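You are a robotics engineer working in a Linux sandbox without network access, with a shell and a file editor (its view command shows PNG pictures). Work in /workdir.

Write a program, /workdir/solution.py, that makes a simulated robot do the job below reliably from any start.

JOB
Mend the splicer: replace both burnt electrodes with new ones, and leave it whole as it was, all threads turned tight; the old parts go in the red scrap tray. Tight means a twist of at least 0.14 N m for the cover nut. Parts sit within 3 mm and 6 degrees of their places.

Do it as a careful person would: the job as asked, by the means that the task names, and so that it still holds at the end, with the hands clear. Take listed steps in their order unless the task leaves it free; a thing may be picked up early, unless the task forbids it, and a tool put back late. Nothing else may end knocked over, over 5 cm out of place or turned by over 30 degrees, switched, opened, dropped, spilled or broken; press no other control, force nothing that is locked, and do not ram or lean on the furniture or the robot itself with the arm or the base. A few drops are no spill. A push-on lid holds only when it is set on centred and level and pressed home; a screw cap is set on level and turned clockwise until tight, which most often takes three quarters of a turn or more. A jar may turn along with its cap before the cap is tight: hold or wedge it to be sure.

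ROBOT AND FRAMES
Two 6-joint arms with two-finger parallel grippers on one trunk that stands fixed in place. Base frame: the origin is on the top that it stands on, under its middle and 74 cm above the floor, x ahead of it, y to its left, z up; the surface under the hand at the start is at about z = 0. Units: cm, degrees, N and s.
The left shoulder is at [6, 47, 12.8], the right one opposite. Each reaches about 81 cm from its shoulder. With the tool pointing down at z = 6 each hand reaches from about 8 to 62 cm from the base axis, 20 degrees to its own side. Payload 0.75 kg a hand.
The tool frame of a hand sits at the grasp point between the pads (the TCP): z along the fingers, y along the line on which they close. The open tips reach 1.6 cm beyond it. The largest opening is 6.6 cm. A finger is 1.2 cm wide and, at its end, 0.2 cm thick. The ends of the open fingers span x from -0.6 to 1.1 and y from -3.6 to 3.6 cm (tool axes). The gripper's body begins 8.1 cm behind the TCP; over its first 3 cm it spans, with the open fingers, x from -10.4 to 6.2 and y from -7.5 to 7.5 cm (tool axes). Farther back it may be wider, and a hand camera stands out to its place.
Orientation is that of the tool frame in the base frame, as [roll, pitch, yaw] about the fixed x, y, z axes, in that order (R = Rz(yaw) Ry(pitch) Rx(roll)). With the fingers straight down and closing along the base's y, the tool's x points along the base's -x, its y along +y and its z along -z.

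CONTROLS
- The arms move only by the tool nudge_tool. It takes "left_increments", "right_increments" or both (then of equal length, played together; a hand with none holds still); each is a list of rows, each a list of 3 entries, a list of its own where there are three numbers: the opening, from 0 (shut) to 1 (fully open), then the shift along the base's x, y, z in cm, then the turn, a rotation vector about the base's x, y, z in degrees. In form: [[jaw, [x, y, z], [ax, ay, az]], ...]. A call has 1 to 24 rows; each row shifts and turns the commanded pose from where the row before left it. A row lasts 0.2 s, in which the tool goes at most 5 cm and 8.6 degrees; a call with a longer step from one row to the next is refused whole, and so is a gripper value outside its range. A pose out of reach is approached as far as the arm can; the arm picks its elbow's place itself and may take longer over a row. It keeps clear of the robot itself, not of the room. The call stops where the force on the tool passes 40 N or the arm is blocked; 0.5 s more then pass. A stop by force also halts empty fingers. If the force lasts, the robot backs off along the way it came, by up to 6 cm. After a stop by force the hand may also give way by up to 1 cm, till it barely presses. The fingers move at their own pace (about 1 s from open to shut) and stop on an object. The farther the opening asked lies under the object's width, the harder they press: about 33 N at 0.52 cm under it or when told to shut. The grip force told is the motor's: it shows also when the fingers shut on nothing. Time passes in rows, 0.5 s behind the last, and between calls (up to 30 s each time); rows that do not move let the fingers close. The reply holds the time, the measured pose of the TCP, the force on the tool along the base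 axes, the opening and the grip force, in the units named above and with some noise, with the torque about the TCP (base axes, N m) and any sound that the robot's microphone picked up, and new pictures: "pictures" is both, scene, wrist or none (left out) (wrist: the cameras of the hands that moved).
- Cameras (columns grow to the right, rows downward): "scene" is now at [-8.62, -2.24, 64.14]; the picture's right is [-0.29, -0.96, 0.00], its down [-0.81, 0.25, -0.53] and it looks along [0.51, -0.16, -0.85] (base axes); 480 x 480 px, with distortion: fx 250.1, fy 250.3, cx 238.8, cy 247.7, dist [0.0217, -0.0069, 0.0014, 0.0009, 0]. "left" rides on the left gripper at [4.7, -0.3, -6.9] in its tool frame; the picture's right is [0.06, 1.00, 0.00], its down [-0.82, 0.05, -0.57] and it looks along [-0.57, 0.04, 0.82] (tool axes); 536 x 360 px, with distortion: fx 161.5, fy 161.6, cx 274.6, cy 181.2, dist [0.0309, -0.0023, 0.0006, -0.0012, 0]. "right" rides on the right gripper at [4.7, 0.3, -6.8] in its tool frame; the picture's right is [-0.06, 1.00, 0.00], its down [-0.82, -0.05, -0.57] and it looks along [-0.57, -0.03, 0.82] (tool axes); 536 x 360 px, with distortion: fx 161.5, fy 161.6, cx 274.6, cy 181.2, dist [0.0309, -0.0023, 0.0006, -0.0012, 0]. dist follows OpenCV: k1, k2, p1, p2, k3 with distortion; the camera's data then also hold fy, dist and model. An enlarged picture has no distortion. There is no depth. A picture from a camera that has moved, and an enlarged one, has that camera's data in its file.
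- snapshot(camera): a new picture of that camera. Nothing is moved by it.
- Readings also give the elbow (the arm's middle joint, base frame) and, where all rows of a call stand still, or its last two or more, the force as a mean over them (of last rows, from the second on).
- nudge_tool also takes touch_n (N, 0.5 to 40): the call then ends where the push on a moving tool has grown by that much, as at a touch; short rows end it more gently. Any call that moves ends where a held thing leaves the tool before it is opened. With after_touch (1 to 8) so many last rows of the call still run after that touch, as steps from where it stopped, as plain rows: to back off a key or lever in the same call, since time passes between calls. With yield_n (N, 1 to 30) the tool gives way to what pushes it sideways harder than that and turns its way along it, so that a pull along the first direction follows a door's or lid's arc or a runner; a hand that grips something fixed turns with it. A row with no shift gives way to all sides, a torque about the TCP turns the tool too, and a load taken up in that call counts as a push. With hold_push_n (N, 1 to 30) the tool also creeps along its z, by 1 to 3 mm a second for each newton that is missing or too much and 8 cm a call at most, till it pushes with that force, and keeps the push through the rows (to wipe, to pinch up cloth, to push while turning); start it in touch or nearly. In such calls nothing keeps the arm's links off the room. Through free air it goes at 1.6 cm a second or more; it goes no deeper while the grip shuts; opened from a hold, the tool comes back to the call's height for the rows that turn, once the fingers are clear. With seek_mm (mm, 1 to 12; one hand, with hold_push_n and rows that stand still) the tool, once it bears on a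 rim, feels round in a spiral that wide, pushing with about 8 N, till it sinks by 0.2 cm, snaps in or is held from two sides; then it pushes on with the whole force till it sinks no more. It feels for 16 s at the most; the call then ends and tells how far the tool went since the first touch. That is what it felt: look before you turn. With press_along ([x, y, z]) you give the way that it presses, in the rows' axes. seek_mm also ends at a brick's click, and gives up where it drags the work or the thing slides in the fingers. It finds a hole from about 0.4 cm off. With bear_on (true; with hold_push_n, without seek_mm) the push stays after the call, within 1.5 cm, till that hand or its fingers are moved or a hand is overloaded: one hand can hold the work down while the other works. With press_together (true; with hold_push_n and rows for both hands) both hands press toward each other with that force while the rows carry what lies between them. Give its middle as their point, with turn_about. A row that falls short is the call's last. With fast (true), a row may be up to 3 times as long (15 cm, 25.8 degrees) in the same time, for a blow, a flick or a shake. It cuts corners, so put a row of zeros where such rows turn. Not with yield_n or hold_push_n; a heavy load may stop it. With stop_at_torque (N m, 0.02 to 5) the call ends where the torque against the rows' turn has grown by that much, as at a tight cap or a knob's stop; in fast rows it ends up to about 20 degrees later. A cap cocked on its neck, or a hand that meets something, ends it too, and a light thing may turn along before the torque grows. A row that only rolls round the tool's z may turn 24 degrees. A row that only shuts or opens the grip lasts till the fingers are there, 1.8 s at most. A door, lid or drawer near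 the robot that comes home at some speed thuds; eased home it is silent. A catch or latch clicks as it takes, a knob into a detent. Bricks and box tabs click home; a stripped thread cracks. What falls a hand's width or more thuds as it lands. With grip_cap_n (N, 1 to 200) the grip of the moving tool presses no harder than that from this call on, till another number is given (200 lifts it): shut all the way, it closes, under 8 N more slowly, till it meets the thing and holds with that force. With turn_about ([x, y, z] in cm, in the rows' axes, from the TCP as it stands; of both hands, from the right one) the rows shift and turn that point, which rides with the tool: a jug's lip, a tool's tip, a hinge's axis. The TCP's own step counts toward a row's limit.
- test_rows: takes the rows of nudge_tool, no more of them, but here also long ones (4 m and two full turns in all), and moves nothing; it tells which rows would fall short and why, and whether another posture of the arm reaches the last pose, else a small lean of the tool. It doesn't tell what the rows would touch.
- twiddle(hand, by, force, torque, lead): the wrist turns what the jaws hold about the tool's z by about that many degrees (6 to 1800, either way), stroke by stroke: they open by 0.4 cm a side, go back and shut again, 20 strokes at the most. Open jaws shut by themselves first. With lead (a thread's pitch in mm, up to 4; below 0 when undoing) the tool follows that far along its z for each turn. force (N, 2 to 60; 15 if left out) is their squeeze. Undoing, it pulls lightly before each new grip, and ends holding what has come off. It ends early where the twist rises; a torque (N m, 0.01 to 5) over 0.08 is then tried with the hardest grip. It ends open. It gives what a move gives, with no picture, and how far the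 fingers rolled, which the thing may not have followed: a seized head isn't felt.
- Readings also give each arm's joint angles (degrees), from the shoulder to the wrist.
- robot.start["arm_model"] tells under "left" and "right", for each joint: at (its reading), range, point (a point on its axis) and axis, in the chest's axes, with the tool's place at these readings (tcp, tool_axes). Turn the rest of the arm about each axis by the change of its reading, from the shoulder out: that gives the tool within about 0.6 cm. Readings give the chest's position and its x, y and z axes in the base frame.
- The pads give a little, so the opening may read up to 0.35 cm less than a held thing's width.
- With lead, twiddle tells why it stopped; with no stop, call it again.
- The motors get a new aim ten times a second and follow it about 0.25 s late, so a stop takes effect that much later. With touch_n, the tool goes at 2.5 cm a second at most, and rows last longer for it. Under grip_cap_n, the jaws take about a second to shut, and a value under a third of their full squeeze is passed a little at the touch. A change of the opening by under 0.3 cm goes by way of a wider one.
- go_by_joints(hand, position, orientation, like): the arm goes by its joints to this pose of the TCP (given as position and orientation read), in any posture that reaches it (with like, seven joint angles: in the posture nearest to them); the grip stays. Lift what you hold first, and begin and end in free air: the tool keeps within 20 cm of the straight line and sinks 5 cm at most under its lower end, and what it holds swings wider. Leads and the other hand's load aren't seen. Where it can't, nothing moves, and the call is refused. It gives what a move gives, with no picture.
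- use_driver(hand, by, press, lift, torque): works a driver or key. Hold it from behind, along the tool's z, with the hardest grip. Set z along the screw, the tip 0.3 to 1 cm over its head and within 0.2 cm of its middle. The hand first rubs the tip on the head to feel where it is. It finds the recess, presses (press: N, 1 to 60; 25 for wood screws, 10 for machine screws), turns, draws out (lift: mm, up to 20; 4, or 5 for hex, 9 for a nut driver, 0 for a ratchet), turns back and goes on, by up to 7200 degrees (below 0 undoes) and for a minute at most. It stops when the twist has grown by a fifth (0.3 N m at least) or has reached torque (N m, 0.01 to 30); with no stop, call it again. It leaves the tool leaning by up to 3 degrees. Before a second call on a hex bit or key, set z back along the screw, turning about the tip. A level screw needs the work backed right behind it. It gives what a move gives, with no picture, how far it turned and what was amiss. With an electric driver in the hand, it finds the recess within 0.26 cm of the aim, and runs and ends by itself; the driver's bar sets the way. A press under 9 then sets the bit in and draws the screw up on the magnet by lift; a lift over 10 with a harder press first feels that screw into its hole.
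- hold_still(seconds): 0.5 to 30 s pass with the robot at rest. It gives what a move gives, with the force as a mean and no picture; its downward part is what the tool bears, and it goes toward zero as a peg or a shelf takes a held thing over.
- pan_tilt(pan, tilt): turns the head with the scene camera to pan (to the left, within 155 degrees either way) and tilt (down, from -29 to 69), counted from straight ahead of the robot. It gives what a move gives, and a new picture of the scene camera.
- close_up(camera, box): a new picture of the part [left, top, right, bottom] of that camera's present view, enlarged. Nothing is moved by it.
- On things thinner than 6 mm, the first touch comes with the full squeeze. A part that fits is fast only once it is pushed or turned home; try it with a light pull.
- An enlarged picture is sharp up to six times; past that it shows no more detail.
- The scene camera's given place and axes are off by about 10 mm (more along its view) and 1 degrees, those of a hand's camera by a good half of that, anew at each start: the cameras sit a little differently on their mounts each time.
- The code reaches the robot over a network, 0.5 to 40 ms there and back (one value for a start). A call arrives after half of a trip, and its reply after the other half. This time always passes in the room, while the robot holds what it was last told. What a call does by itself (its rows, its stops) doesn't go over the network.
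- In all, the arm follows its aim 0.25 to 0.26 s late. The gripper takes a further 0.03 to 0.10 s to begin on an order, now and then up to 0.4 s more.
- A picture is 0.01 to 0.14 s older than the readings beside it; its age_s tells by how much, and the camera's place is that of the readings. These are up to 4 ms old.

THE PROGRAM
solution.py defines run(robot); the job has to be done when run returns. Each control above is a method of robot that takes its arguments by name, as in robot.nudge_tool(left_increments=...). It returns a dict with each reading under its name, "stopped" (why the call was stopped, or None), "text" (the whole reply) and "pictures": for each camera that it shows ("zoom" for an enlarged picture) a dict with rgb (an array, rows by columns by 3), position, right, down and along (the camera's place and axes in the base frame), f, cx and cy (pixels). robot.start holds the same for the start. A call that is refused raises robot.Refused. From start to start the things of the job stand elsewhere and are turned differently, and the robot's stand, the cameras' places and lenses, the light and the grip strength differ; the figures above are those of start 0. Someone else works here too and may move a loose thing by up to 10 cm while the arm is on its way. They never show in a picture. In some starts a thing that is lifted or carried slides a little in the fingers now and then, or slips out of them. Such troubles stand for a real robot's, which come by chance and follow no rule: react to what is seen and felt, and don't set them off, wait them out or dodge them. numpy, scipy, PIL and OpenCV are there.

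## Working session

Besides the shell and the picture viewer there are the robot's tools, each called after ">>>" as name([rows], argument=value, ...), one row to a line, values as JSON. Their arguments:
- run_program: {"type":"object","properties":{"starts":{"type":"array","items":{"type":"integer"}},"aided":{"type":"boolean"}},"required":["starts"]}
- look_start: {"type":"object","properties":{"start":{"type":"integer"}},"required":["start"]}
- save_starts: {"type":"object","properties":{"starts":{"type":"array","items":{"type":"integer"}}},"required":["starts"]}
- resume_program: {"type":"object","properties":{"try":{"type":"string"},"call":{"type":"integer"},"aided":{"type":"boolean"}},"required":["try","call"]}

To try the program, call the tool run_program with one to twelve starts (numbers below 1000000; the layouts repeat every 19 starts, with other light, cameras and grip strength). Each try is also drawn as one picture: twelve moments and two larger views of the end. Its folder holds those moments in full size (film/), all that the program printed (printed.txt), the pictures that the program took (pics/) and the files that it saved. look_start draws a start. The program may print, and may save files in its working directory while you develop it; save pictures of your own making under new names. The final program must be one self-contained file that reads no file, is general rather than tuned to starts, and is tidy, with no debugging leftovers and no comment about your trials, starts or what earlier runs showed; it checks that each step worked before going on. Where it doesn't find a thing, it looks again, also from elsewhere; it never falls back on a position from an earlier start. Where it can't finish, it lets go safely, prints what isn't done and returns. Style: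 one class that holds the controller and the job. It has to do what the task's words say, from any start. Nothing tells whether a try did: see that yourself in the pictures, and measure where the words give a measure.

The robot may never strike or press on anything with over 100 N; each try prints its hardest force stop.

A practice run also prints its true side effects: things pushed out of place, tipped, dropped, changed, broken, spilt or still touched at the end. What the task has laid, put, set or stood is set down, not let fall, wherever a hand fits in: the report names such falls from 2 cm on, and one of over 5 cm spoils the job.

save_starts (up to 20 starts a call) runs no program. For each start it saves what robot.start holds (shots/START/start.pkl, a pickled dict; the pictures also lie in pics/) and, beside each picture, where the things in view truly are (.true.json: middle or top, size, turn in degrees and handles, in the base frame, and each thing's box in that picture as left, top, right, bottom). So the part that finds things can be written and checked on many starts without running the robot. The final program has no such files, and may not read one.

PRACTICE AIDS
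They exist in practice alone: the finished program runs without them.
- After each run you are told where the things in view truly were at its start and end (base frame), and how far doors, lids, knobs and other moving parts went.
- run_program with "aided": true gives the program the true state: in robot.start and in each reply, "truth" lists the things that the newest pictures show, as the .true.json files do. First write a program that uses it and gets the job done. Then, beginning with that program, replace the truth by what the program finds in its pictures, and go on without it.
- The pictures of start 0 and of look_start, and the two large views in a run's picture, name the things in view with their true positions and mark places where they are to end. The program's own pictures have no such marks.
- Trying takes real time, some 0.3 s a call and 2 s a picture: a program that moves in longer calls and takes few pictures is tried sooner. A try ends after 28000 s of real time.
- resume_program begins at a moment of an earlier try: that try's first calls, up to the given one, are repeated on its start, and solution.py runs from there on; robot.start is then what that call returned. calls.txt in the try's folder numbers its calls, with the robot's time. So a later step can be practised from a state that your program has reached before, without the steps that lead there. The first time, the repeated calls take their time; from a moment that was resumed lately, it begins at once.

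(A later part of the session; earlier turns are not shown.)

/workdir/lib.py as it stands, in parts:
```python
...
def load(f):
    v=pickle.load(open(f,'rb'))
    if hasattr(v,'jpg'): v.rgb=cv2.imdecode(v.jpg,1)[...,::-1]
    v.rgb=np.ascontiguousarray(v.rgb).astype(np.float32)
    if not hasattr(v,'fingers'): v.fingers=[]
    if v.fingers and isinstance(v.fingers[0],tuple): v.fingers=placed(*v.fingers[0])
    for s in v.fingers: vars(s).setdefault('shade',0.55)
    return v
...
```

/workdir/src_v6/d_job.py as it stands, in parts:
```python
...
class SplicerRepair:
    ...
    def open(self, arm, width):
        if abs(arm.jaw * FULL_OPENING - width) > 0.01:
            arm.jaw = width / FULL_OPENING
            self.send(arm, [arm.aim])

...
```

```bash
cd /workdir && cat src/z_dev.py; cat lg.sh show.py t79.py t80.py lib.py
```

```text
# ================================================================ DEV ONLY
import pickle as _pk, time as _tm, traceback as _tb, os as _os
np.set_printoptions(precision=2, suppress=True, linewidth=220)
_LOG = None
_S = NS(calls=0, views=0, t=0.0, t0=_tm.time(), depth=0, job=None, truth=None, reply=None, truths=[], drop=False, dropped=None, rng=None, lost=[])
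def _six(T): return np.r_[T[:3, 3], Rot.from_matrix(T[:3, :3]).as_rotvec(degrees=True)]
def log(*a):
    global _LOG
    if _LOG is None: _LOG = open('log.txt', 'w')
    print('%4d %4.0f %4.0f %s' % (_S.calls, _S.t, _tm.time() - _S.t0, ' ' * _S.depth), *a, file=_LOG, flush=True)
class _Robot:
    def __init__(s, r): s.r = r; s.start = r.start; s.Refused = r.Refused
    def __getattr__(s, n):
        def call(**k):
            if DROP and _tm.time() - _S.t0 > 3700: raise TimeoutError('dev time limit')
            try: reply = getattr(s.r, n)(**k)
            except s.r.Refused as e: _S.calls += 1; log('REFUSED', n, e); raise
            _S.calls += 1; _S.t = reply.get('t', _S.t)
            if 'left_position' in reply: _S.reply = reply
            if reply.get('stopped'): log('STOP', reply['stopped'][:150])
            for key in reply:
                if 'heard' in key and reply[key]: log('SOUND', key, reply[key])
            if n == 'test_rows' and 'short' in reply['text']: log('test_rows', reply['text'][:150])
            if reply.get('truth'): _S.truth = reply['truth']; _S.truths.append(reply['truth'])
            return reply
        return call
def _short(x):
    if isinstance(x, NS):
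        if hasattr(x, 'name'): return x.name
        if hasattr(x, 'grasp'): return 'way(%s cost %.1f grasp %s to %s %s)' % (x.arm.name, x.cost, _six(x.grasp.T @ pose(TIPS, DOWN)).round(1), _short(x.carrier), _six(x.place).round())
        if hasattr(x, 'held'): return 'g%.1f' % x.width
        if hasattr(x, 'rgb'): return 'v%d' % getattr(x, 'n', -1)
        if hasattr(x, 'quality'): return 'q %.2f d %.1f %s' % (x.quality, x.doubt, _six(x.T))
    if isinstance(x, np.ndarray): return str(_six(x @ pose(TIPS, DOWN)) if x.shape == (4, 4) else x if x.size < 8 else x.shape)
    if isinstance(x, (float, np.floating)): return '%.2f' % x
    if isinstance(x, list): return '[%d]' % len(x) if not x or not isinstance(x[0], np.ndarray) else ' '.join(str(p.round(1)) for p in x)
    if isinstance(x, tuple) and x and isinstance(x[0], list): return ' | '.join(_short(y) for y in x)
    if callable(x): return ''
    return str(x)
def _wrap(name, enter):
    f = getattr(SplicerRepair, name)
    def g(self, *a, **k):
        text = name + ' ' + ' '.join(_short(x) for x in a); c = _S.calls
        if enter: log('>', text); _S.depth += 1
        try: r = f(self, *a, **k)
        except Setback as e:
            _S.setbacks = getattr(_S, 'setbacks', 0) + (not getattr(e, 'told', 0))
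            if _S.setbacks > MAXSET: log('SETBACK in', text, ':', e); raise SystemError('too many setbacks')
            if not getattr(e, 'told', 0): log('SETBACK in', text, ':', e); DROP or print('SB', _S.calls, str(e)[:70]); e.told = 1
            raise
        finally: _S.depth -= enter
        extra = ''
        if name in ('track', 'find') and a[1].T is not None: extra = 'on %s %s' % (_short(a[1].on), _six(a[1].T))
        if name in ('settle', 'lower'): extra = 'calls %d err %s' % (_S.calls - c, apply(a[1], TIPS) - apply(a[0].T, TIPS))
        if name in ('shut', 'roll'): extra = 'w %.2f tw %.2f q5 %.1f lag %.2f z %.2f' % (a[0].width, a[0].twist, np.degrees(a[0].q[5]), np.degrees(a[0].aim - a[0].q)[5], a[0].T[2, 3])
        if name in ('level', 'calibrate_lean'): extra = 'lean %s' % np.degrees(a[0].lean)
        if name == 'check_hold': extra = 'held %s' % _six(inv(a[2].T) @ pose(TIPS, DOWN))
        if name == 'calibrate_head': extra = str(self.head.T[:3, 3])
        if name == 'calibrate_eye': extra = str(a[0].eye[:3, 3])
        if name == 'follow':
            if len(a[1]) == 1 and a[0].jaw == 0 and VERBOSE: log('   follow1 z %.2f' % a[0].T[2, 3])
            return r
        if not enter or r is not None or extra: log('<' if enter else '-', name if enter else text, '=', _short(r), extra)
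        return r
    setattr(SplicerRepair, name, g)
VERBOSE = False; MAXSET = 15; DROP = 0.4
for _n in 'leads retrieve move pick put seat slide_in screw_on press_home set_down find search survey recover unscrew tighten calibrate_lean orient sight_deck'.split(): _wrap(_n, 1)
for _n in 'plan travel settle lower shut check_hold comes_off roll track level calibrate_eye calibrate_head follow'.split(): _wrap(_n, 0)
_send = SplicerRepair.send
def _send2(self, arm, aims, **k):
    before = arm.aim.copy(), arm.q.copy()
    try: return _send(self, arm, aims, **k)
    finally:
        with open('sends.pkl', 'ab') as f: _pk.dump((_S.calls, arm.name, before[0], before[1], np.array(aims), arm.q.copy(), arm.jaw, arm.width, _S.reply[arm.name + '_ft_force'], _S.reply[arm.name + '_torque'], _S.reply[arm.name + '_joint angles']), f)
SplicerRepair.send = _send2
_look, _match = SplicerRepair.look, SplicerRepair.match
def _look2(self, arm, *a, **k):
    _S.truth = None; v = _look(self, arm, *a, **k); _S.views += 1; v.n = _S.views
    d = dict(vars(v)); d['jpg'] = cv2.imencode('.jpg', d.pop('rgb').astype(np.uint8)[..., ::-1], [1, 95])[1]
    d['truth'] = _S.truth; d['state'] = {t.name: (t.on and t.on.name, t.T, where(t)) for t in self.known()}
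    d['arm'] = arm and (arm.name, arm.T, arm.width)
    _os.makedirs('v', exist_ok=True); _pk.dump(NS(**d), open('v/%03d.pkl' % v.n, 'wb')); return v
def _match2(self, view, item, prior, spread, loose=None):
    r = _match(self, view, item, prior, spread, loose)
    if spread[3] not in (12, 6): log('  match', _short(view), item.name, spread, _short(r), 'shift', gap(prior, r.T)[:3])
    if r.quality > .45 or spread[3] not in (12, 6):
      with open('v/fits.pkl', 'ab') as f: _pk.dump((view.n, item.name, prior, spread, loose and loose.name, r.T, r.quality), f)
    return r
SplicerRepair.look, SplicerRepair.match = _look2, _match2
_KIND = {'nut': 'cover nut', 'cover': 'electrode cover', 'burnt electrode': 'burnt electrode', 'new electrode': 'new electrode', 'bridge': 'mirror bridge', 'hood': 'wind hood'}
def _centre(item): return apply(where(item), (item.corners.min(0) + item.corners.max(0)) / 2)
def _true(job, item):
    kind = [v for k, v in _KIND.items() if item.name.endswith(k)][0]
    twins = [_centre(o) for o in job.known() if o is not item and o.name.endswith(kind.split()[-1]) and o.cue.colour == item.cue.colour]
    for truth in _S.truths[::-1]:
        mine = [t for t in truth if t['name'] == kind and 'centre' in t]
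        far = lambda t: min([np.linalg.norm(t['centre'] - c) for c in twins] + [99])
        if len(mine) > len(twins) or mine and max(map(far, mine)) > 2: return max(mine, key=far)
_go, _search, _chart = SplicerRepair.go, SplicerRepair.recover, SplicerRepair.glance
def _chart2(self, item):
    d = _chart(self, item); log('chart v%d' % _S.views); _pk.dump(NS(**{k: v for k, v in vars(d).items() if k != 'table'}), open('v/chart%03d.pk' % _S.views, 'wb')); return d
def _go2(self, arm, goal):
    item = self.load_of(arm)
    if not (item and _S.drop): return _go(self, arm, goal)
    _S.drop = False; path = self.route(arm, goal)
    if path is None: raise Setback('no way')
    if _S.rng.random() > .15: self.follow(arm, path[1:_S.rng.integers(1, len(path)) + 1])
    log('DROP', item.name, 'from', _centre(item))
    self.open(arm, min(arm.width + 1.5, 6.6)); self.line(arm, backed(arm.T, 1.0)); self.open(arm, 0.0); self.robot.hold_still(seconds=2)
    _S.dropped = item; _S.truths = []
    raise Setback('dev drop')
def _search2(self, item):
    if item.seat is None or not _S.dropped or item.on in self.arms and item.on.width >= EMPTY: return _search(self, item)
    try: _search(self, item); fail = None
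    except Setback as e: fail = e
    t = _true(self, item); err = np.linalg.norm(_centre(item) - t['centre']) if t else -1
    log('VERDICT', item.name, 'NONE' if fail else 'WRONG' if err > 1.8 else 'ok', 'err %.1f' % err, _centre(item), 'tilt %.0f' % angle(where(item)[:3, 2], (0, 0, 1)), 'true', t and (t['centre'], t['tilt'], t['yaw']))
    if t and t['centre'][2] > -1 and (fail or err > 1.8):
        c = np.array(t['centre']); arm = self.peer(c + [0, 0, 1]); view = self.look(arm, c, 2.0 if arm else 6.0)
        place = np.r_[c[:2], max(c[2] - item.cue.patch[2] / 2, 10) if c[2] > 9 else 0]
        best = max((self.match(view, item, p, (0.8, 0.6, 14.0, 12.0) if c[2] > 9 else (1.0, .3, .8, 12.0)) for p in self.guesses(item, item.cue, place)), key=evidence)
        item.on = self.carrier_at(item, best.T[:3, 3]); item.T = inv(where(item.on)) @ best.T
        log('GUIDED v%d' % view.n, _short(best), _centre(item), 'tilt %.0f' % angle(where(item)[:3, 2], (0, 0, 1)))
    elif fail: raise SystemError('lost')
SplicerRepair.go, SplicerRepair.recover, SplicerRepair.glance = _go2, _search2, _chart2
def run(robot):
    _S.rng = np.random.default_rng(int(abs(robot.start['pictures']['scene']['rgb'].sum())) if 'scene' in robot.start.get('pictures', {}) else 1)
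    r = _Robot(robot); _S.late = _S.rng.random() < .5
    if RESUME:
        job = SplicerRepair.__new__(SplicerRepair); state, first = _pk.load(open(RESUME, 'rb'))
        _S.reply = state['reply']; _S.calls = int(RESUME[:-4].split('_')[-1])
        fresh = SplicerRepair.__new__(SplicerRepair); fresh.synchronise = lambda arm: None
        fresh.__init__(NS(Refused=robot.Refused, start=_pk.load(open('/workdir/shots/0/start.pkl', 'rb'))))
        for old, new in zip(state['things'], fresh.things): vars(old).update({k: v for k, v in vars(new).items() if k not in ('T', 'on', 'seat')})
        vars(job).update({k: v for k, v in vars(fresh).items() if k != 'synchronise'})
        vars(job).update(state); job.robot = r; job.absorb(robot.start if 'left_position' in robot.start else state['reply'])
    else: job = SplicerRepair(r); first = 0
    steps = job.steps()[:LAST]
    def step(k, name, f):
        def g():
            log('=====', k, name)
            if k: _pk.dump(({**{a: b for a, b in vars(job).items() if a not in ('robot', 'steps', 'troubles')}, 'reply': {a: b for a, b in _S.reply.items() if a != 'pictures'}}, k), open('state%02d_%d.pkl' % (k, _S.calls), 'wb'))
            _S.setbacks = 0; _S.dropped = None; _S.drop = k not in (0, 2) and (k >= 10) == _S.late and _S.rng.random() < DROP * (1.3 if _S.late else 1) and _tm.time() - _S.t0 < 3300
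            if not DROP: return f()
            if any(name.endswith(x) or x.endswith('cover') and k > 13 and k < 17 for x in _S.lost): return log('SKIPPED')
            try: f(); _S.dropped and (log('RECOVERED', name), print('recovered', k))
            except (Setback, SystemError) as e:
                log('GIVEUP', name, e); print('GIVEUP', k, e); _S.lost.append(name.split(' the ')[-1]); _S.setbacks = 0
                item = [t for t in job.things if name.endswith(t.name)]
                if not item or job.seated(item[0]) and k < 10: raise SystemError('cannot go on')
                for arm in job.arms:
                    if job.load_of(arm): job.load_of(arm).T = None; job.load_of(arm).on = None
                    job.open(arm, 4.0 if arm.width < 3.5 else 6.6)
                    if not at_home(arm) and reachable(solve(arm, backed(arm.T, HOVER))): job.line(arm, backed(arm.T, HOVER))
        return name, g
    job.steps = lambda: [step(k, *s) for k, s in enumerate(steps)][first:]
    try: job.run()
    except Exception: log(_tb.format_exc()); print(_tb.format_exc()[-600:])
    log('END', {t.name: (t.on and t.on.name, _six(where(t)).round(1).tolist()) for t in job.known()})
#!/bin/bash
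# lg.sh RUN [FROM [TO]] : compact log
awk -v a=${2:-0} -v b=${3:-99999} '$1+0>=a && $1+0<=b' /workdir/runs/$1/log.txt | grep -v -e "- track" -e "- level" -e " END" | sed -E 's/^ *([0-9]+) +([0-9]+) +[0-9]+ +/\1 /; s/ +/ /g; s/\[ /\[/g; s/ \]/\]/g; s/ = None//; s/way\([^)]*\) //; s/\([0-9., ]+\) q/q/; s/electrode/el/g' | cut -c1-${W:-150}
import sys
from lib import *
def offline_job():
    class R: start=pickle.load(open('/workdir/shots/0/start.pkl','rb')); Refused=Exception
    job=SplicerRepair.__new__(SplicerRepair); job.synchronise=lambda arm: None; job.__init__(R); return job
def restore(job,v):
    names={t.name:t for t in job.things}
    for t in job.things:
        if t.name in v.state:
            on,T,W=v.state[t.name]
            if on in ('left','right'):
                arm=[a for a in job.arms if a.name==on][0]; arm.T=W@inv(T); t.on=arm
            else: t.on=on and names[on]
            t.T=T
        elif t.on is None: t.T=None
    return names
def fits(run):
    out=[]
    with open(f'{run}/v/fits.pkl','rb') as f:
        try:
            while 1: out.append(pickle.load(f))
        except EOFError: pass
    return out
def fresh(stem='m'):
    k=len(glob.glob('/workdir/pics/*'))
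    return f'/workdir/pics/{stem}{k}.png'
if __name__=='__main__':
    job=offline_job(); ims=[]; cols=2; w=None
    for spec in sys.argv[1:]:
        if spec.startswith('c='): cols=int(spec[2:]); continue
        if spec.startswith('w='): w=int(spec[2:]); continue
        if spec.startswith('0') and '_' in spec: run='/workdir/runs/'+spec; F=fits(run); continue
        raw=spec.endswith('r'); n=int(spec.rstrip('r'))
        v=load(f'{run}/v/{n:03d}.pkl'); names=restore(job,v); im=v.rgb.astype(np.uint8)
        mine=[f for f in F if f[0]==n]; best={}
        for f in mine:
            if f[1] not in best or f[6]>=best[f[1]][6]: best[f[1]]=f
        for _,name,prior,spread,loose,T,q in ([] if raw else best.values()):
            r=job.match(v,names[name],prior,spread,loose and names[loose]); im=draw(v,r,1,im)
            print(n,name,spread,'was %.2f now %.2f'%(q,r.quality),six(r.T),len(r.good) if hasattr(r,'good') else 0)
            if r.quality>.5 and names[name].T is not None: names[name].T=inv(where(names[name].on))@r.T
        cv2.putText(im,str(n),(5,20),0,.6,(255,255,0),2); ims.append(im)
    out=fresh(); sheet(ims,min(cols,len(ims)),out,w); print(out)
from show import *
job=offline_job(); run=sys.argv[1]; name=sys.argv[2]; F=fits(run); ims=[]
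for n in map(int,sys.argv[3:]):
    v=load(f'{run}/v/{n:03d}.pkl'); names=restore(job,v); it=[t for t in job.things if name in t.name][0]
    T=where(it); mine=[f for f in F if f[0]==n and f[1]==it.name]
    if mine: T=max(mine,key=lambda f:f[6])[5]
    im=wire(v,it.model,T,1); cv2.putText(im,str(n),(5,20),0,.6,(255,255,0),2); ims.append(im)
    print(n,[(t['centre'],t['tilt'],t['yaw']) for t in v.truth or [] if name in t['name'] and 'centre' in t], apply(T,(it.corners.min(0)+it.corners.max(0))/2), angle(T[:3,2],(0,0,1)))
out=fresh(); sheet(ims,2,out); print(out)
from show import *
run,name=sys.argv[1:3]; last=None
for f in sorted(glob.glob(run+'/v/[0-9]*.pkl')):
    v=pickle.load(open(f,'rb'))
    for t in v.truth or []:
        if t['name']==name and 'centre' in t:
            k=np.r_[t['centre'][:2],t['yaw']/5]
            if last is None or np.abs(k-last).max()>.21: print(f[-7:-4],t['centre'],t['yaw']); last=k
import glob,pickle,time,json
for _f in sorted(glob.glob('/workdir/src/[a-d]_*.py')): exec(compile(open(_f).read(),_f,'exec'))
np.set_printoptions(precision=2,suppress=True,linewidth=200)
def six(T): return np.r_[T[:3,3],Rot.from_matrix(T[:3,:3]).as_rotvec(degrees=True)]
def load(f):
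    v=pickle.load(open(f,'rb'))
    if hasattr(v,'jpg'): v.rgb=cv2.imdecode(v.jpg,1)[...,::-1]
    v.rgb=np.ascontiguousarray(v.rgb).astype(np.float32)
    if not hasattr(v,'fingers'): v.fingers=[]
    if v.fingers and isinstance(v.fingers[0],tuple): v.fingers=placed(*v.fingers[0])
    for s in v.fingers: vars(s).setdefault('shade',0.55)
    return v
def draw(v,res,k=1,im=None):
    if im is None: im=cv2.resize(v.rgb.astype(np.uint8),None,fx=k,fy=k,interpolation=cv2.INTER_CUBIC)
    if getattr(res,'edges',None) is not None:
        uv=pixels(v,apply(res.T@inv(res.turned),res.edges.P))
        for p,g in zip(uv,res.good): cv2.circle(im,tuple(int(a*8) for a in (p+.5)*k-.5),7,(0,255,255) if g else (255,0,0),-1,16,3)
    return im
def wire(v,model,T,k=1,im=None,col=(255,0,255)):
    if im is None: im=cv2.resize(v.rgb.astype(np.uint8),None,fx=k,fy=k,interpolation=cv2.INTER_CUBIC)
    for s in model:
        uv=np.clip((pixels(v,apply(T,s.points))+.5)*k-.5,-5000,5000)
        for i,j,_,_ in s.edges: cv2.line(im,tuple(int(a*8) for a in uv[i]),tuple(int(a*8) for a in uv[j]),col,1,16,3)
    return im
def sheet(ims,cols,out,w=None):
    if w: ims=[cv2.resize(i,(w,int(w*i.shape[0]/i.shape[1])),interpolation=cv2.INTER_AREA) for i in ims]
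    H=max(i.shape[0] for i in ims);W=max(i.shape[1] for i in ims)
    ims=[np.pad(i,((0,H-i.shape[0]),(0,W-i.shape[1]),(0,0))) for i in ims]
    while len(ims)%cols: ims.append(ims[0]*0)
    cv2.imwrite(out,np.vstack([np.hstack(ims[i:i+cols]) for i in range(0,len(ims),cols)])[...,::-1])
def truth(layout):
    T={}
    for f in glob.glob(f'/workdir/shots/{layout}/pics/*.true.json')+glob.glob(f'/workdir/runs/02[56]_start{layout+19}/*.pkl'):
        if f.endswith('pkl'): j=pickle.load(open(f,'rb')).truth or []
        else: j=json.load(open(f)); j=j if isinstance(j,list) else j.get('things',j)
        for t in j:
            if 'centre' in t: T[(t['name'],tuple(t['centre']))]=t
    out={}
    for (n,_),t in T.items(): out.setdefault(n,[]).append(t)
    return out
```

```bash
cd /workdir && cat > t90.py <<'E'
import sys,glob,pickle,numpy as np
from types import SimpleNamespace as NS
for run in sys.argv[1:]:
    sp=None; last={}; out=[]
    for f in sorted(glob.glob(run+'/v/[0-9]*.pkl')):
        v=pickle.load(open(f,'rb'))
        for t in v.truth or []:
            if t['name']=='splicer body' and 'centre' in t: sp=t
        for t in v.truth or []:
            if t['name']=='new electrode' and 'centre' in t and sp and 10<t['centre'][2]<11.2:
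                a=np.radians(sp['yaw']); R=np.array([[np.cos(a),np.sin(a)],[-np.sin(a),np.cos(a)]])
                p=R@(np.array(t['centre'][:2])-sp['centre'][:2]); d=(t['yaw']-sp['yaw']+90)%180-90
                if np.abs(p).max()>5: continue
                side=int(np.sign(p[1])); k=np.r_[p,t['centre'][2],d/5,t['tilt']/5]
                if side not in last or np.abs(k-last[side]).max()>.21:
                    last[side]=k; out.append(f"  {f[-7:-4]} side {side} {p.round(2)} z {t['centre'][2]} dyaw {d:.0f} tilt {t['tilt']}")
    print(run); print('\n'.join(out))
E
python3 t90.py runs/048_start*; grep -c . runs/049_start98/calls.txt; sed -n 1,6p runs/049_start98/calls.txt | cut -c1-300
```

```text
runs/048_start70
  178 side 1 [-0.02  2.02] z 10.6 dyaw 22 tilt 90
  228 side -1 [-0.04 -1.71] z 10.6 dyaw 1 tilt 0
runs/048_start71
  105 side 1 [0.05 1.99] z 10.6 dyaw -1 tilt 0
  112 side -1 [ 0.08 -1.74] z 10.6 dyaw -2 tilt 0
runs/048_start72
  461 side 1 [0.36 1.37] z 11.0 dyaw 0 tilt 0
  526 side 1 [0.01 1.86] z 10.6 dyaw -21 tilt 90
  533 side -1 [-0.07 -1.78] z 10.6 dyaw 0 tilt 0
runs/048_start73
  367 side 1 [0.02 1.97] z 10.6 dyaw 0 tilt 0
  374 side -1 [-0.03 -1.75] z 10.6 dyaw 0 tilt 0
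runs/048_start74

runs/048_start75
  151 side 1 [0.04 1.97] z 10.6 dyaw 0 tilt 0
  158 side -1 [ 0.05 -1.79] z 10.6 dyaw 0 tilt 0
runs/048_start76
  110 side 1 [-0.07  2.  ] z 10.6 dyaw 0 tilt 0
  117 side -1 [ 0.07 -1.7 ] z 10.6 dyaw 0 tilt 0
runs/048_start77
  154 side 1 [-0.    1.92] z 10.6 dyaw -20 tilt 90
  186 side -1 [-0.03 -1.73] z 10.6 dyaw -20 tilt 90
runs/048_start78

runs/048_start79
  429 side 1 [-0.05  2.01] z 10.6 dyaw -1 tilt 0
  436 side -1 [-0.09 -1.72] z 10.6 dyaw 0 tilt 0
runs/048_start80
  100 side 1 [0.04 1.96] z 10.6 dyaw -1 tilt 0
  107 side -1 [-0.08 -1.74] z 10.6 dyaw 0 tilt 0
runs/048_start88
  117 side 1 [0.06 2.04] z 10.6 dyaw -2 tilt 0
  130 side -1 [ 0.01 -1.75] z 10.6 dyaw 1 tilt 0
  135 side 1 [0.04 1.94] z 10.6 dyaw 0 tilt 0
1128
1 0.8 s go_by_joints
2 1.5 s go_by_joints
3 6.9 s nudge_tool
4 9.8 s nudge_tool
5 10.7 s nudge_tool
6 10.7 s close_up
```

```bash
cd /workdir && ls runs/049_start98/pics | sed -n '200,400p' | grep png | tr '\n' ' '
```

```text
420_zoom.png 421_zoom.png 428_zoom.png 430_zoom.png 447_zoom.png 455_zoom.png 460_zoom.png 461_zoom.png 469_zoom.png 471_zoom.png 484_zoom.png 498_zoom.png 502_zoom.png 503_zoom.png 510_zoom.png 512_zoom.png 526_zoom.png 539_zoom.png 543_zoom.png 544_zoom.png 551_zoom.png 553_zoom.png 573_zoom.png 574_zoom.png 575_zoom.png 576_zoom.png 577_zoom.png 578_zoom.png 579_zoom.png 580_zoom.png 581_zoom.png 582_zoom.png 584_zoom.png 585_zoom.png 586_zoom.png 587_zoom.png 588_zoom.png 589_zoom.png 590_zoom.png 591_zoom.png 592_zoom.png 593_zoom.png 594_zoom.png 595_zoom.png 596_zoom.png 603_zoom.png 604_zoom.png 623_zoom.png 625_zoom.png 638_zoom.png 648_zoom.png 652_zoom.png 653_zoom.png 660_zoom.png 662_zoom.png 673_zoom.png 676_zoom.png 690_zoom.png 695_zoom.png 696_zoom.png 712_zoom.png 714_zoom.png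 731_zoom.png 733_zoom.png 750_zoom.png 755_zoom.png 756_zoom.png 764_zoom.png 766_zoom.png 778_zoom.png 780_zoom.png 798_zoom.png 804_zoom.png 805_zoom.png 812_zoom.png 814_zoom.png 828_zoom.png 830_zoom.png 853_zoom.png 858_zoom.png 859_zoom.png 867_zoom.png 869_zoom.png 886_zoom.png 888_zoom.png 908_zoom.png 920_zoom.png 928_zoom.png 936_zoom.png 944_zoom.png 958_zoom.png 975_zoom.png 980_zoom.png 981_zoom.png 987_zoom.png 989_zoom.png 
```

```bash
cd /workdir && cat > t91.py <<'E'
import sys,cv2,numpy as np,glob
run=sys.argv[1]; cols=int(sys.argv[2]); w=int(sys.argv[3]); ims=[]
for n in sys.argv[4:]:
    f=glob.glob(f'runs/{run}/pics/{int(n):03d}_*.png')[0]; im=cv2.imread(f)
    im=cv2.resize(im,(w,int(w*im.shape[0]/im.shape[1])),interpolation=cv2.INTER_AREA); cv2.putText(im,n,(5,20),0,.6,(0,255,255),2); ims.append(im)
H=min(i.shape[0] for i in ims); ims=[i[(i.shape[0]-H)//2:][:H] if i.shape[0]>H else i for i in ims]
while len(ims)%cols: ims.append(ims[0]*0)
out=f'pics/k{len(glob.glob("pics/*"))}.png'; cv2.imwrite(out,np.vstack([np.hstack(ims[i:i+cols]) for i in range(0,len(ims),cols)])); print(out)
E
python3 t91.py 049_start98 4 400 544 551 553 573 574 578 584 588 595 596 603 604 623 625 638 648; awk '$1>=540 && $1<=700' runs/049_start98/calls.txt | awk '{printf "%s:%s:%s ", $1,$2,substr($4,1,4)}'; grep -v -e nudge_tool$ -e close_up$ -e test_rows$ -e go_by_joints$ -e pan_tilt$ runs/049_start*/calls.txt | head -20
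```

```text
pics/k44.png
540:748.6:clos 541:756.0:clos 542:756.1:clos 543:762.6:clos 544:762.7:clos 545:769.8:clos 546:770.1:clos 547:770.3:test 548:771.6:nudg 549:771.7:test 550:777.0:nudg 551:778.9:nudg 552:779.0:clos 553:779.0:clos 554:780.6:test 555:780.7:test 556:780.8:test 557:781.0:test 558:781.1:test 559:781.2:test 560:786.5:nudg 561:788.4:nudg 562:788.5:test 563:788.6:test 564:788.7:test 565:791.5:test 566:791.5:test 567:791.6:test 568:793.1:nudg 569:793.1:test 570:798.5:nudg 571:801.0:nudg 572:801.0:clos 573:802.7:nudg 574:802.7:clos 575:803.7:nudg 576:804.7:nudg 577:805.8:nudg 578:806.9:nudg 579:808.1:nudg 580:808.8:nudg 581:809.5:nudg 582:810.9:nudg 583:813.0:nudg 584:813.0:test 585:818.1:nudg 586:818.1:clos 587:820.9:nudg 588:822.0:nudg 589:823.1:nudg 590:824.3:nudg 591:825.6:nudg 592:826.3:nudg 593:827.5:nudg 594:829.0:nudg 595:830.3:nudg 596:830.3:clos 597:830.4:test 598:835.8:nudg 599:836.5:nudg 600:836.5:clos 601:836.8:clos 602:836.9:test 603:837.0:test 604:837.9:nudg 605:837.9:test 606:843.4:nudg 607:844.2:nudg 608:844.2:clos 609:845.6:nudg 610:845.6:clos 611:846.8:nudg 612:848.0:nudg 613:849.1:nudg 614:850.2:nudg 615:850.9:nudg 616:851.7:nudg 617:852.8:nudg 618:854.9:nudg 619:855.0:test 620:859.9:nudg 621:859.9:clos 622:862.8:nudg 623:862.8:clos 624:864.1:nudg 625:865.1:nudg 626:866.0:nudg 627:867.1:nudg 628:868.2:nudg 629:869.6:nudg 630:870.5:nudg 631:871.6:nudg 632:873.0:nudg 633:873.7:nudg 634:874.4:nudg 635:875.4:nudg 636:876.9:nudg 637:876.9:clos 638:878.5:nudg 639:878.5:test 640:883.9:nudg 641:886.4:nudg 642:886.4:clos 643:886.6:clos 644:886.7:test 645:886.8:test 646:887.0:test 647:887.1:test 648:887.2:test 649:887.3:test 650:887.4:test 651:887.5:test 652:887.6:test 653:890.4:test 654:890.4:test 655:891.6:nudg 656:891.7:test 657:897.0:nudg 658:901.1:nudg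 659:901.2:clos 660:902.8:nudg 661:902.8:clos 662:903.8:nudg 663:904.7:nudg 664:905.9:nudg 665:907.0:nudg 666:908.1:nudg 667:908.9:nudg 668:909.8:nudg 669:910.7:nudg 670:911.6:nudg 671:912.4:nudg 672:913.5:nudg 673:915.6:nudg 674:915.7:test 675:921.0:nudg 676:924.4:nudg 677:924.4:clos 678:925.9:nudg 679:925.9:clos 680:927.1:nudg 681:928.0:nudg 682:929.1:nudg 683:930.0:nudg 684:930.9:nudg 685:931.9:nudg 686:932.8:nudg 687:933.9:nudg 688:934.8:nudg 689:935.8:nudg 690:936.9:nudg 691:938.0:nudg 692:939.0:nudg 693:939.7:nudg 694:940.6:nudg 695:942.1:nudg 696:942.2:clos 697:943.9:nudg 698:943.9:test 699:949.3:nudg 700:952.8:nudg 
```

View /workdir/pics/k44.png

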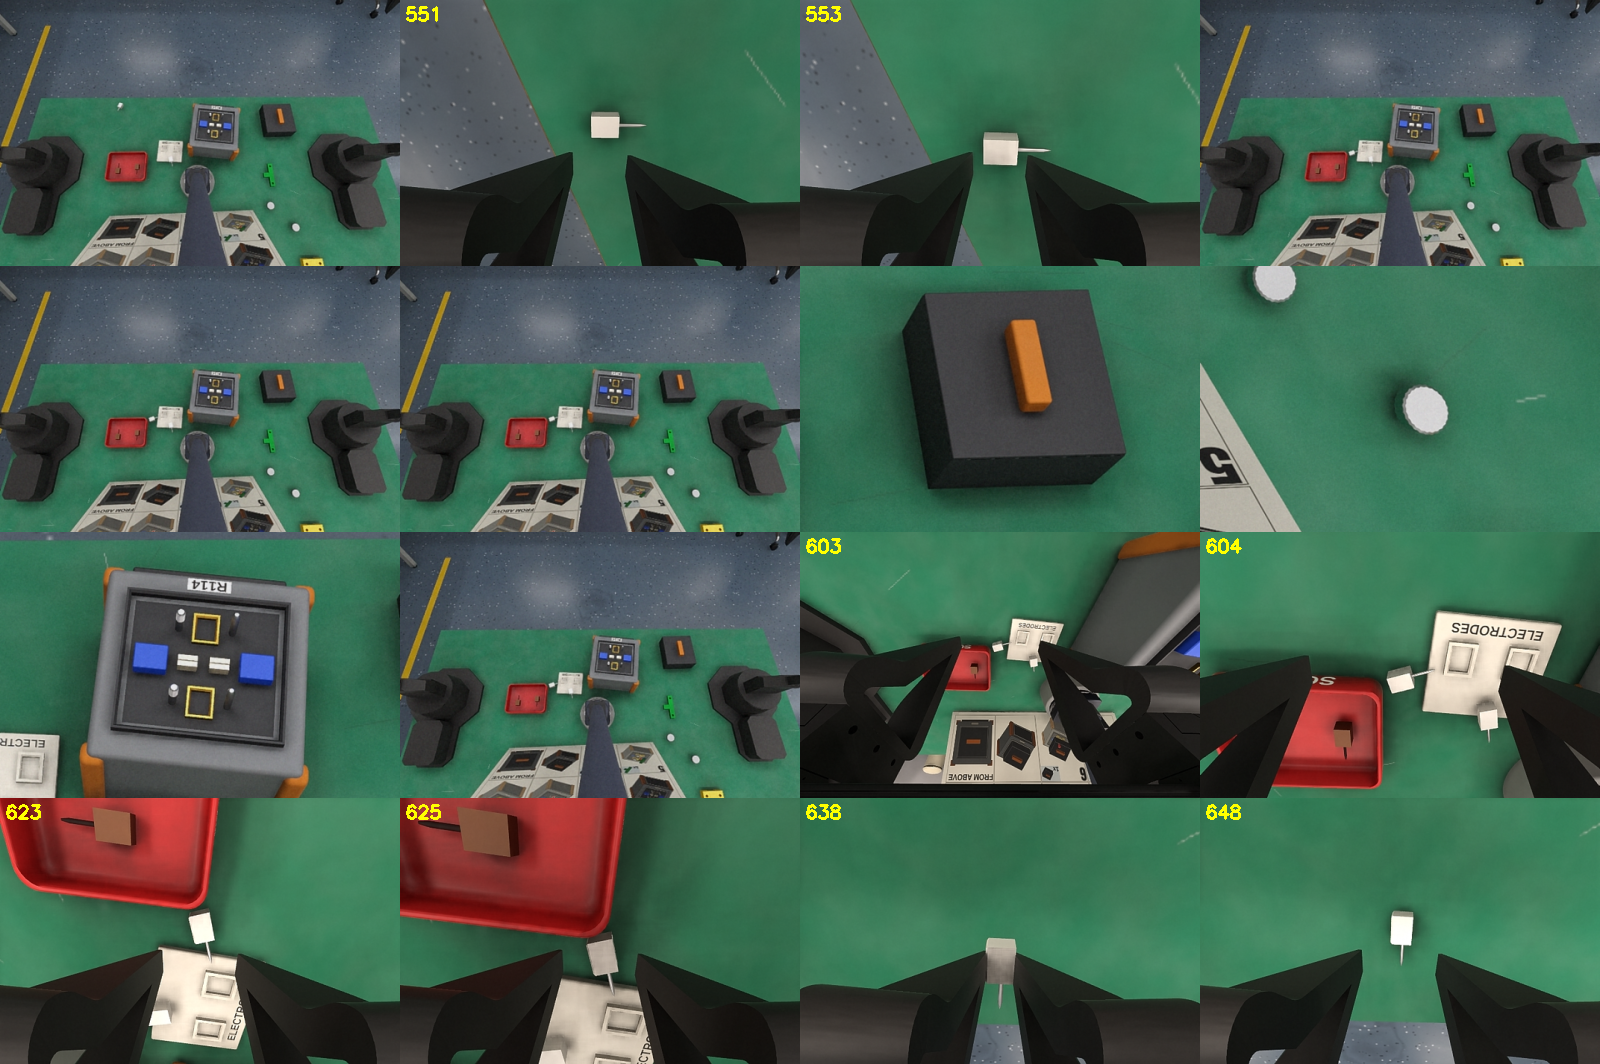

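```bash
cd /workdir && python3 - <<'E'
import glob,pickle
from types import SimpleNamespace as NS
for run,ns in (('048_start70',(178,228)),('048_start77',(154,186)),('048_start72',(526,))):
    for n in ns:
        v=pickle.load(open(f'runs/{run}/v/{n:03d}.pkl','rb'))
        for t in v.truth:
            if 'new el' in t['name'] or 'splicer' in t['name']: print(run,n,t)
E
cat shots/0/pics/000_scene.true.json | python3 -c "
import json,sys
j=json.load(sys.stdin); j=j if isinstance(j,list) else j.get('things',j)
for t in j: print(t)"; python3 show.py 048_start77 154r 186r 048_start70 178r 228r c=2
```

```text
048_start70 178 {'name': 'splicer body', 'centre': [20.5, 5.6, 6.3], 'size': [14.8, 15.0, 12.6], 'yaw': -82.0, 'tilt': 0, 'foot_top_z': [0.0, 12.6]}
048_start70 178 {'name': 'new electrode', 'centre': [22.5, 5.9, 10.6], 'size': [1.2, 3.2, 1.2], 'yaw': 120.0, 'tilt': 90, 'foot_top_z': [10.0, 11.2]}
048_start70 178 {'name': 'new electrode', 'centre': [25.9, -25.8, 0.6], 'size': [1.2, 3.2, 1.2], 'yaw': -52.0, 'tilt': 0, 'foot_top_z': [0.0, 1.2]}
048_start70 228 {'name': 'splicer body', 'centre': [20.5, 5.6, 6.3], 'size': [14.8, 15.0, 12.6], 'yaw': -82.0, 'tilt': 0, 'foot_top_z': [0.0, 12.6]}
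048_start70 228 {'name': 'new electrode', 'centre': [22.5, 5.9, 10.6], 'size': [1.2, 3.2, 1.2], 'yaw': 120.0, 'tilt': 90, 'foot_top_z': [10.0, 11.2]}
048_start70 228 {'name': 'new electrode', 'centre': [18.8, 5.4, 10.6], 'size': [1.2, 3.2, 1.2], 'yaw': -81.0, 'tilt': 0, 'foot_top_z': [10.0, 11.2]}
048_start77 154 {'name': 'splicer body', 'centre': [19.3, -7.7, 6.3], 'size': [14.8, 15.0, 12.6], 'yaw': -99.0, 'tilt': 0, 'foot_top_z': [0.0, 12.6]}
048_start77 154 {'name': 'new electrode', 'centre': [21.2, -8.0, 10.6], 'size': [1.2, 3.2, 1.2], 'yaw': 61.0, 'tilt': 90, 'foot_top_z': [10.0, 11.2]}
048_start77 154 {'name': 'new electrode', 'centre': [2.2, -11.0, 0.6], 'size': [1.2, 3.2, 1.2], 'yaw': 139.0, 'tilt': 0, 'foot_top_z': [0.0, 1.2]}
048_start77 186 {'name': 'splicer body', 'centre': [19.3, -7.7, 6.3], 'size': [14.8, 15.0, 12.6], 'yaw': -99.0, 'tilt': 0, 'foot_top_z': [0.0, 12.6]}
048_start77 186 {'name': 'new electrode', 'centre': [21.2, -8.0, 10.6], 'size': [1.2, 3.2, 1.2], 'yaw': 61.0, 'tilt': 90, 'foot_top_z': [10.0, 11.2]}
048_start77 186 {'name': 'new electrode', 'centre': [17.6, -7.4, 10.6], 'size': [1.2, 3.2, 1.2], 'yaw': -119.0, 'tilt': 90, 'foot_top_z': [10.0, 11.2]}
048_start72 526 {'name': 'splicer body', 'centre': [21.1, -2.4, 6.3], 'size': [14.8, 15.0, 12.6], 'yaw': 144.0, 'tilt': 0, 'foot_top_z': [0.0, 12.6]}
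048_start72 526 {'name': 'new electrode', 'centre': [20.0, -3.9, 10.6], 'size': [1.2, 3.2, 1.2], 'yaw': -57.0, 'tilt': 90, 'foot_top_z': [10.0, 11.2]}
048_start72 526 {'name': 'new electrode', 'centre': [31.6, 24.7, 0.6], 'size': [1.2, 3.2, 1.2], 'yaw': -6.0, 'tilt': 0, 'foot_top_z': [0.0, 1.2]}
{'name': 'splicer body', 'centre': [18.7, 2.2, 6.3], 'size': [14.8, 15.0, 12.6], 'yaw': -89.0, 'tilt': 0, 'foot_top_z': [0.0, 12.6], 'box': [154, 249, 230, 332]}
{'name': 'new electrode', 'centre': [11.6, -15.7, 0.6], 'size': [1.2, 3.2, 1.2], 'yaw': -150.0, 'tilt': 0, 'foot_top_z': [0.0, 1.2], 'box': [263, 298, 273, 308]}
{'name': 'new electrode', 'centre': [24.8, -9.0, 0.6], 'size': [1.2, 3.2, 1.2], 'yaw': -50.0, 'tilt': 0, 'foot_top_z': [0.0, 1.2], 'box': [226, 262, 236, 271]}
{'name': 'wind hood', 'centre': [18.8, 2.2, 12.9], 'size': [10.4, 9.6, 5.7], 'yaw': -89.0, 'tilt': 0, 'foot_top_z': [10.0, 15.7], 'box': [158, 249, 216, 306]}
{'name': 'red scrap tray', 'top': [19.5, -27.0, 0.4], 'size': [11.4, 8.4], 'yaw': -90.0}
{'name': 'leaflet', 'centre': [39.8, -12.6, 13.3], 'size': [42.0, 19.3, 26.5], 'yaw': -91.0, 'tilt': 0, 'foot_top_z': [0.0, 26.5], 'box': [141, 126, 303, 259]}
{'name': 'red scrap tray', 'centre': [19.5, -27.0, 1.3], 'size': [12.0, 9.0, 2.5], 'yaw': -90.0, 'tilt': 0, 'foot_top_z': [0.0, 2.5], 'box': [272, 244, 324, 284]}
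{'name': 'electrode holder', 'centre': [6.0, -23.5, 0.5], 'size': [8.0, 7.2, 1.0], 'yaw': -90.0, 'tilt': 0, 'foot_top_z': [0.0, 1.0], 'box': [286, 297, 327, 333]}
/workdir/pics/m45.png
```

View /workdir/pics/m45.png

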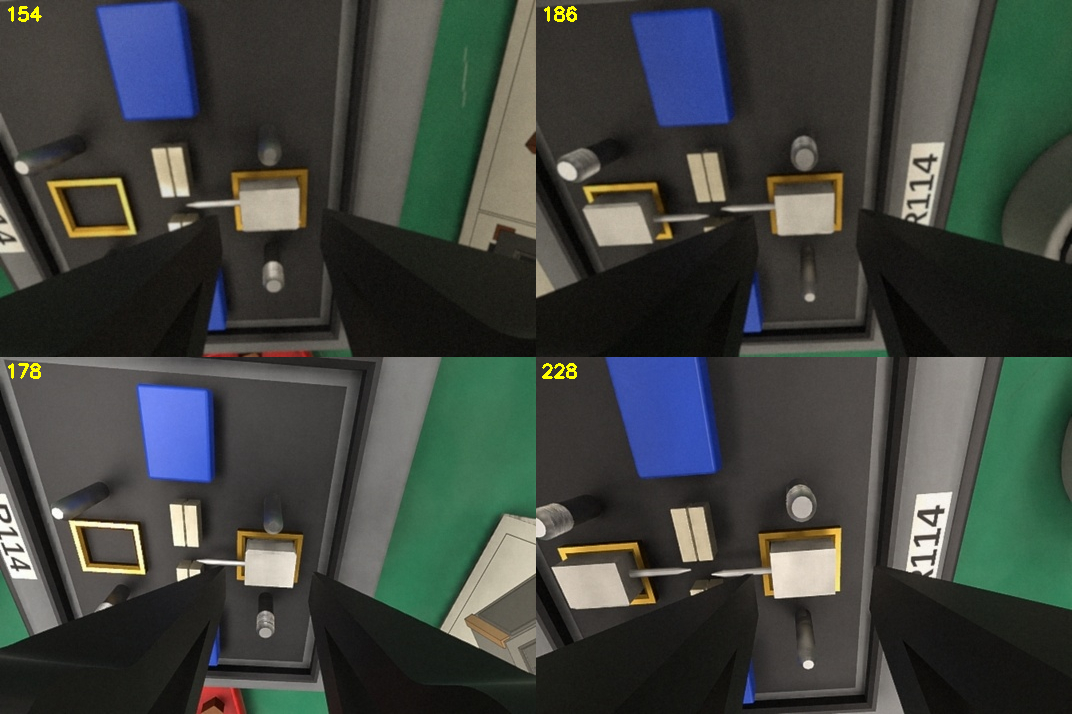

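```bash
cd /workdir && grep -n "^def " src/a_vision.py | tr '\n' ';' ; sed -n '/^def fit(/,/^def [a-z_]*(.*evid/p' src/a_vision.py | head -90
```

```text
19:def pose(p=(0, 0, 0), R=np.eye(3)):;26:def turn(vector):;31:def about(axis, radians):;35:def at(x=0.0, y=0.0, z=0.0, yaw=0.0):;40:def heading(T):;44:def levelled(T, z=None):;48:def angle(A, B):;53:def inv(T):;57:def apply(T, P):;61:def gap(A, B):;66:def apart(A, B):;70:def shifted(A, B):;75:def sketch(T):;80:def spaced(points, least):;89:def blend(A, B, part):;94:def moved(T, pivot, delta):;100:def solid(points, colour=(0, 0, 0), weight=1.0, shade=0.55):;118:def box(x, y, z, colour=(0, 0, 0), weight=1.0):;124:def lathe(x, y, rings, colour=(0, 0, 0), weight=1.0, sides=8, shade=0.55):;129:def placed(model, T):;133:def wireframe(model, spacing):;140:def distance(points, solids):;152:def features(rgb):;159:def make_view(picture):;166:def project(view, P):;171:def pixels(view, P):;176:def rays(view, uv):;181:def sample(image, uv, border=cv2.BORDER_REPLICATE):;186:def cast(scene, directions, backdrop=(0, 0, 0)):;206:def in_sight(eye, points, solids):;211:def landing(eye, point, lift, solids):;218:def outline(view, model, T, others, backdrop, spacing=5.0):;258:def agreement(edges, change):;264:def find_steps(view, edges, uv, reach):;279:def refine(view, edges, T, prior, pivot, sigma, reach):;301:def search(view, edges, T, pivot, sigma):;322:def fit(view, model, prior, spread, pivot, others, backdrop):;348:def novelty(view, model, T, others, backdrop):;364:def unevenness(view, T):;372:def merit(result):;376:def evidence(result):;383:def chart(view, image, centre, half, step):;390:def mat_mask(view):;395:def likeness(view, colour):;402:def peaks(score, size, least):;409:def blobs(view, cue, centre, half):;419:def differences(before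, after):;427:def changes(before, after):;436:def hull_of(mask):;441:def paper_mask(view, table):;450:def silhouette_fit(view, model, weights, places):;def fit(view, model, prior, spread, pivot, others, backdrop):
    """The model's pose near the prior, how many of its edge points the picture confirms, and what share of them.

    The others are solids in the base frame. The spread is that of the prior: across and up (cm), tilt and yaw
    (degrees).
    """
    across, up, tilt, yaw = spread
    sigma = np.r_[across, across, up, np.radians([tilt, tilt, yaw])]
    turned, into_camera = pose(R=prior[:3, :3]), inv(view.T)
    model, pivot = placed(model, turned), apply(turned, pivot)
    start, others = into_camera @ pose(prior[:3, 3]), [(others, into_camera)]
    unseen = NS(T=prior, support=0.0, quality=0.0, doubt=0.0)
    edges = outline(view, model, start, others, backdrop)
    if edges is None:
        return unseen
    starts = [start] + search(view, edges, start, pivot, sigma)
    result = max((refine(view, edges, T, start, pivot, sigma, 6) for T in starts), key=merit)
    for reach in (5, 3):
        edges = outline(view, model, result.T, others, backdrop, 4.0)
        if edges is None:
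            return unseen
        result = refine(view, edges, result.T, start, pivot, sigma, reach)
    result.T = view.T @ result.T @ turned
    return result


def novelty(view, model, T, others, backdrop):
    """How much more of a model's silhouette than of its surroundings is unlike what the picture would show without
    the model; from -1 to 1."""
    into_camera, uv = inv(view.T), pixels(view, apply(T, np.vstack([s.points for s in model])))
    ticks = np.linspace(-0.4, 1.4, 40)
    grid = (uv.min(0) + np.ptp(uv, axis=0) * np.stack(np.meshgrid(ticks, ticks), -1)).clip(0, view.size - 1)
    directions = rays(view, grid).reshape(-1, 3)
    depth, _, _, expected = cast([(others, into_camera)], directions, backdrop)
    own, _, colours, _ = cast([(model, into_camera @ T)], directions)
    covered = (own < depth) & (colours != backdrop).any(1)
    change = features(sample(view.rgb, grid)).reshape(-1, 3) - expected
    change[:, 0] -= np.median(change[~covered, 0])
    unlike = np.linalg.norm(change, axis=1) > 0.45
    return unlike[covered].sum() / max(covered.sum(), 120) - unlike[~covered].mean()


def unevenness(view, T):
    """How much fine pattern the picture shows on a small level patch round this pose."""
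    ticks = np.linspace(-0.46, 0.46, 13)
    patch = apply(T, np.stack(np.broadcast_arrays(ticks[:, None], ticks, 0.0), -1))
    light = features(sample(cv2.GaussianBlur(view.rgb, (0, 0), 1.0), pixels(view, patch)))[..., 0]
    return (light - cv2.GaussianBlur(light, (0, 0), 2)).std()


def merit(result):
    return result.quality - 0.004 * result.doubt


def evidence(result):
    """The merit of a fit among others that show more or less of a thing."""
    return merit(result) + 0.25 * np.log(1 + result.support)


# ---------------------------------------------------------------- finding things by their colour

def chart(view, image, centre, half, step):
    """A one-channel image of the view, redrawn on a level square round the centre; and its cells' places."""
    ticks = np.arange(-half, half + step / 2, step)
    places = np.stack(np.broadcast_arrays(ticks[:, None], ticks, 0.0), -1) + centre
    return sample(image.astype(np.float32), pixels(view, places), cv2.BORDER_CONSTANT), places


def mat_mask(view):
    _, red, yellow = np.moveaxis(features(cv2.GaussianBlur(view.rgb, (0, 0), 0.7)), -1, 0)
    return (red < -0.3) & (red > -1.15) & (np.abs(yellow) < 0.45)


def likeness(view, colour):
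    """For each pixel how like the colour it is: by hue, and for a grey or white also by brightness."""
    feat, wanted = features(view.rgb), features(colour)
    like = np.exp(-((feat[..., 1:] - wanted[1:]) ** 2).sum(-1) / 0.18)
    return like if np.abs(wanted[1:]).max() > 0.2 else like * view.rgb.min(-1) / 255


def peaks(score, size, least):
    """The indices of the cells that pass the least score and top all others within the size; the highest first."""
    rows, columns = np.nonzero((score == cv2.dilate(score, np.ones((int(size) | 1,) * 2))) & (score > least))
    order = np.argsort(-score[rows, columns])
    return rows[order], columns[order]


def blobs(view, cue, centre, half):
    """The places round the centre that stand out as patches of the cue's colour and size, the clearest first."""
    step = min(cue.size / 6, 0.5)
```

```bash
cd /workdir && python3 t91.py 049_start98 3 536 551 553 604 625 638 648 653 660 662 673 676 690; ls runs/049_start98/pics | grep png | wc -l; ls start0/pics; python3 -c "
import cv2;print(cv2.imread('runs/049_start98/pics/553_zoom.png').shape)"
```

```text
pics/k46.png
195
000_left.json
000_left.png
000_right.json
000_right.png
000_scene.json
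000_scene.png
(357, 536, 3)
```

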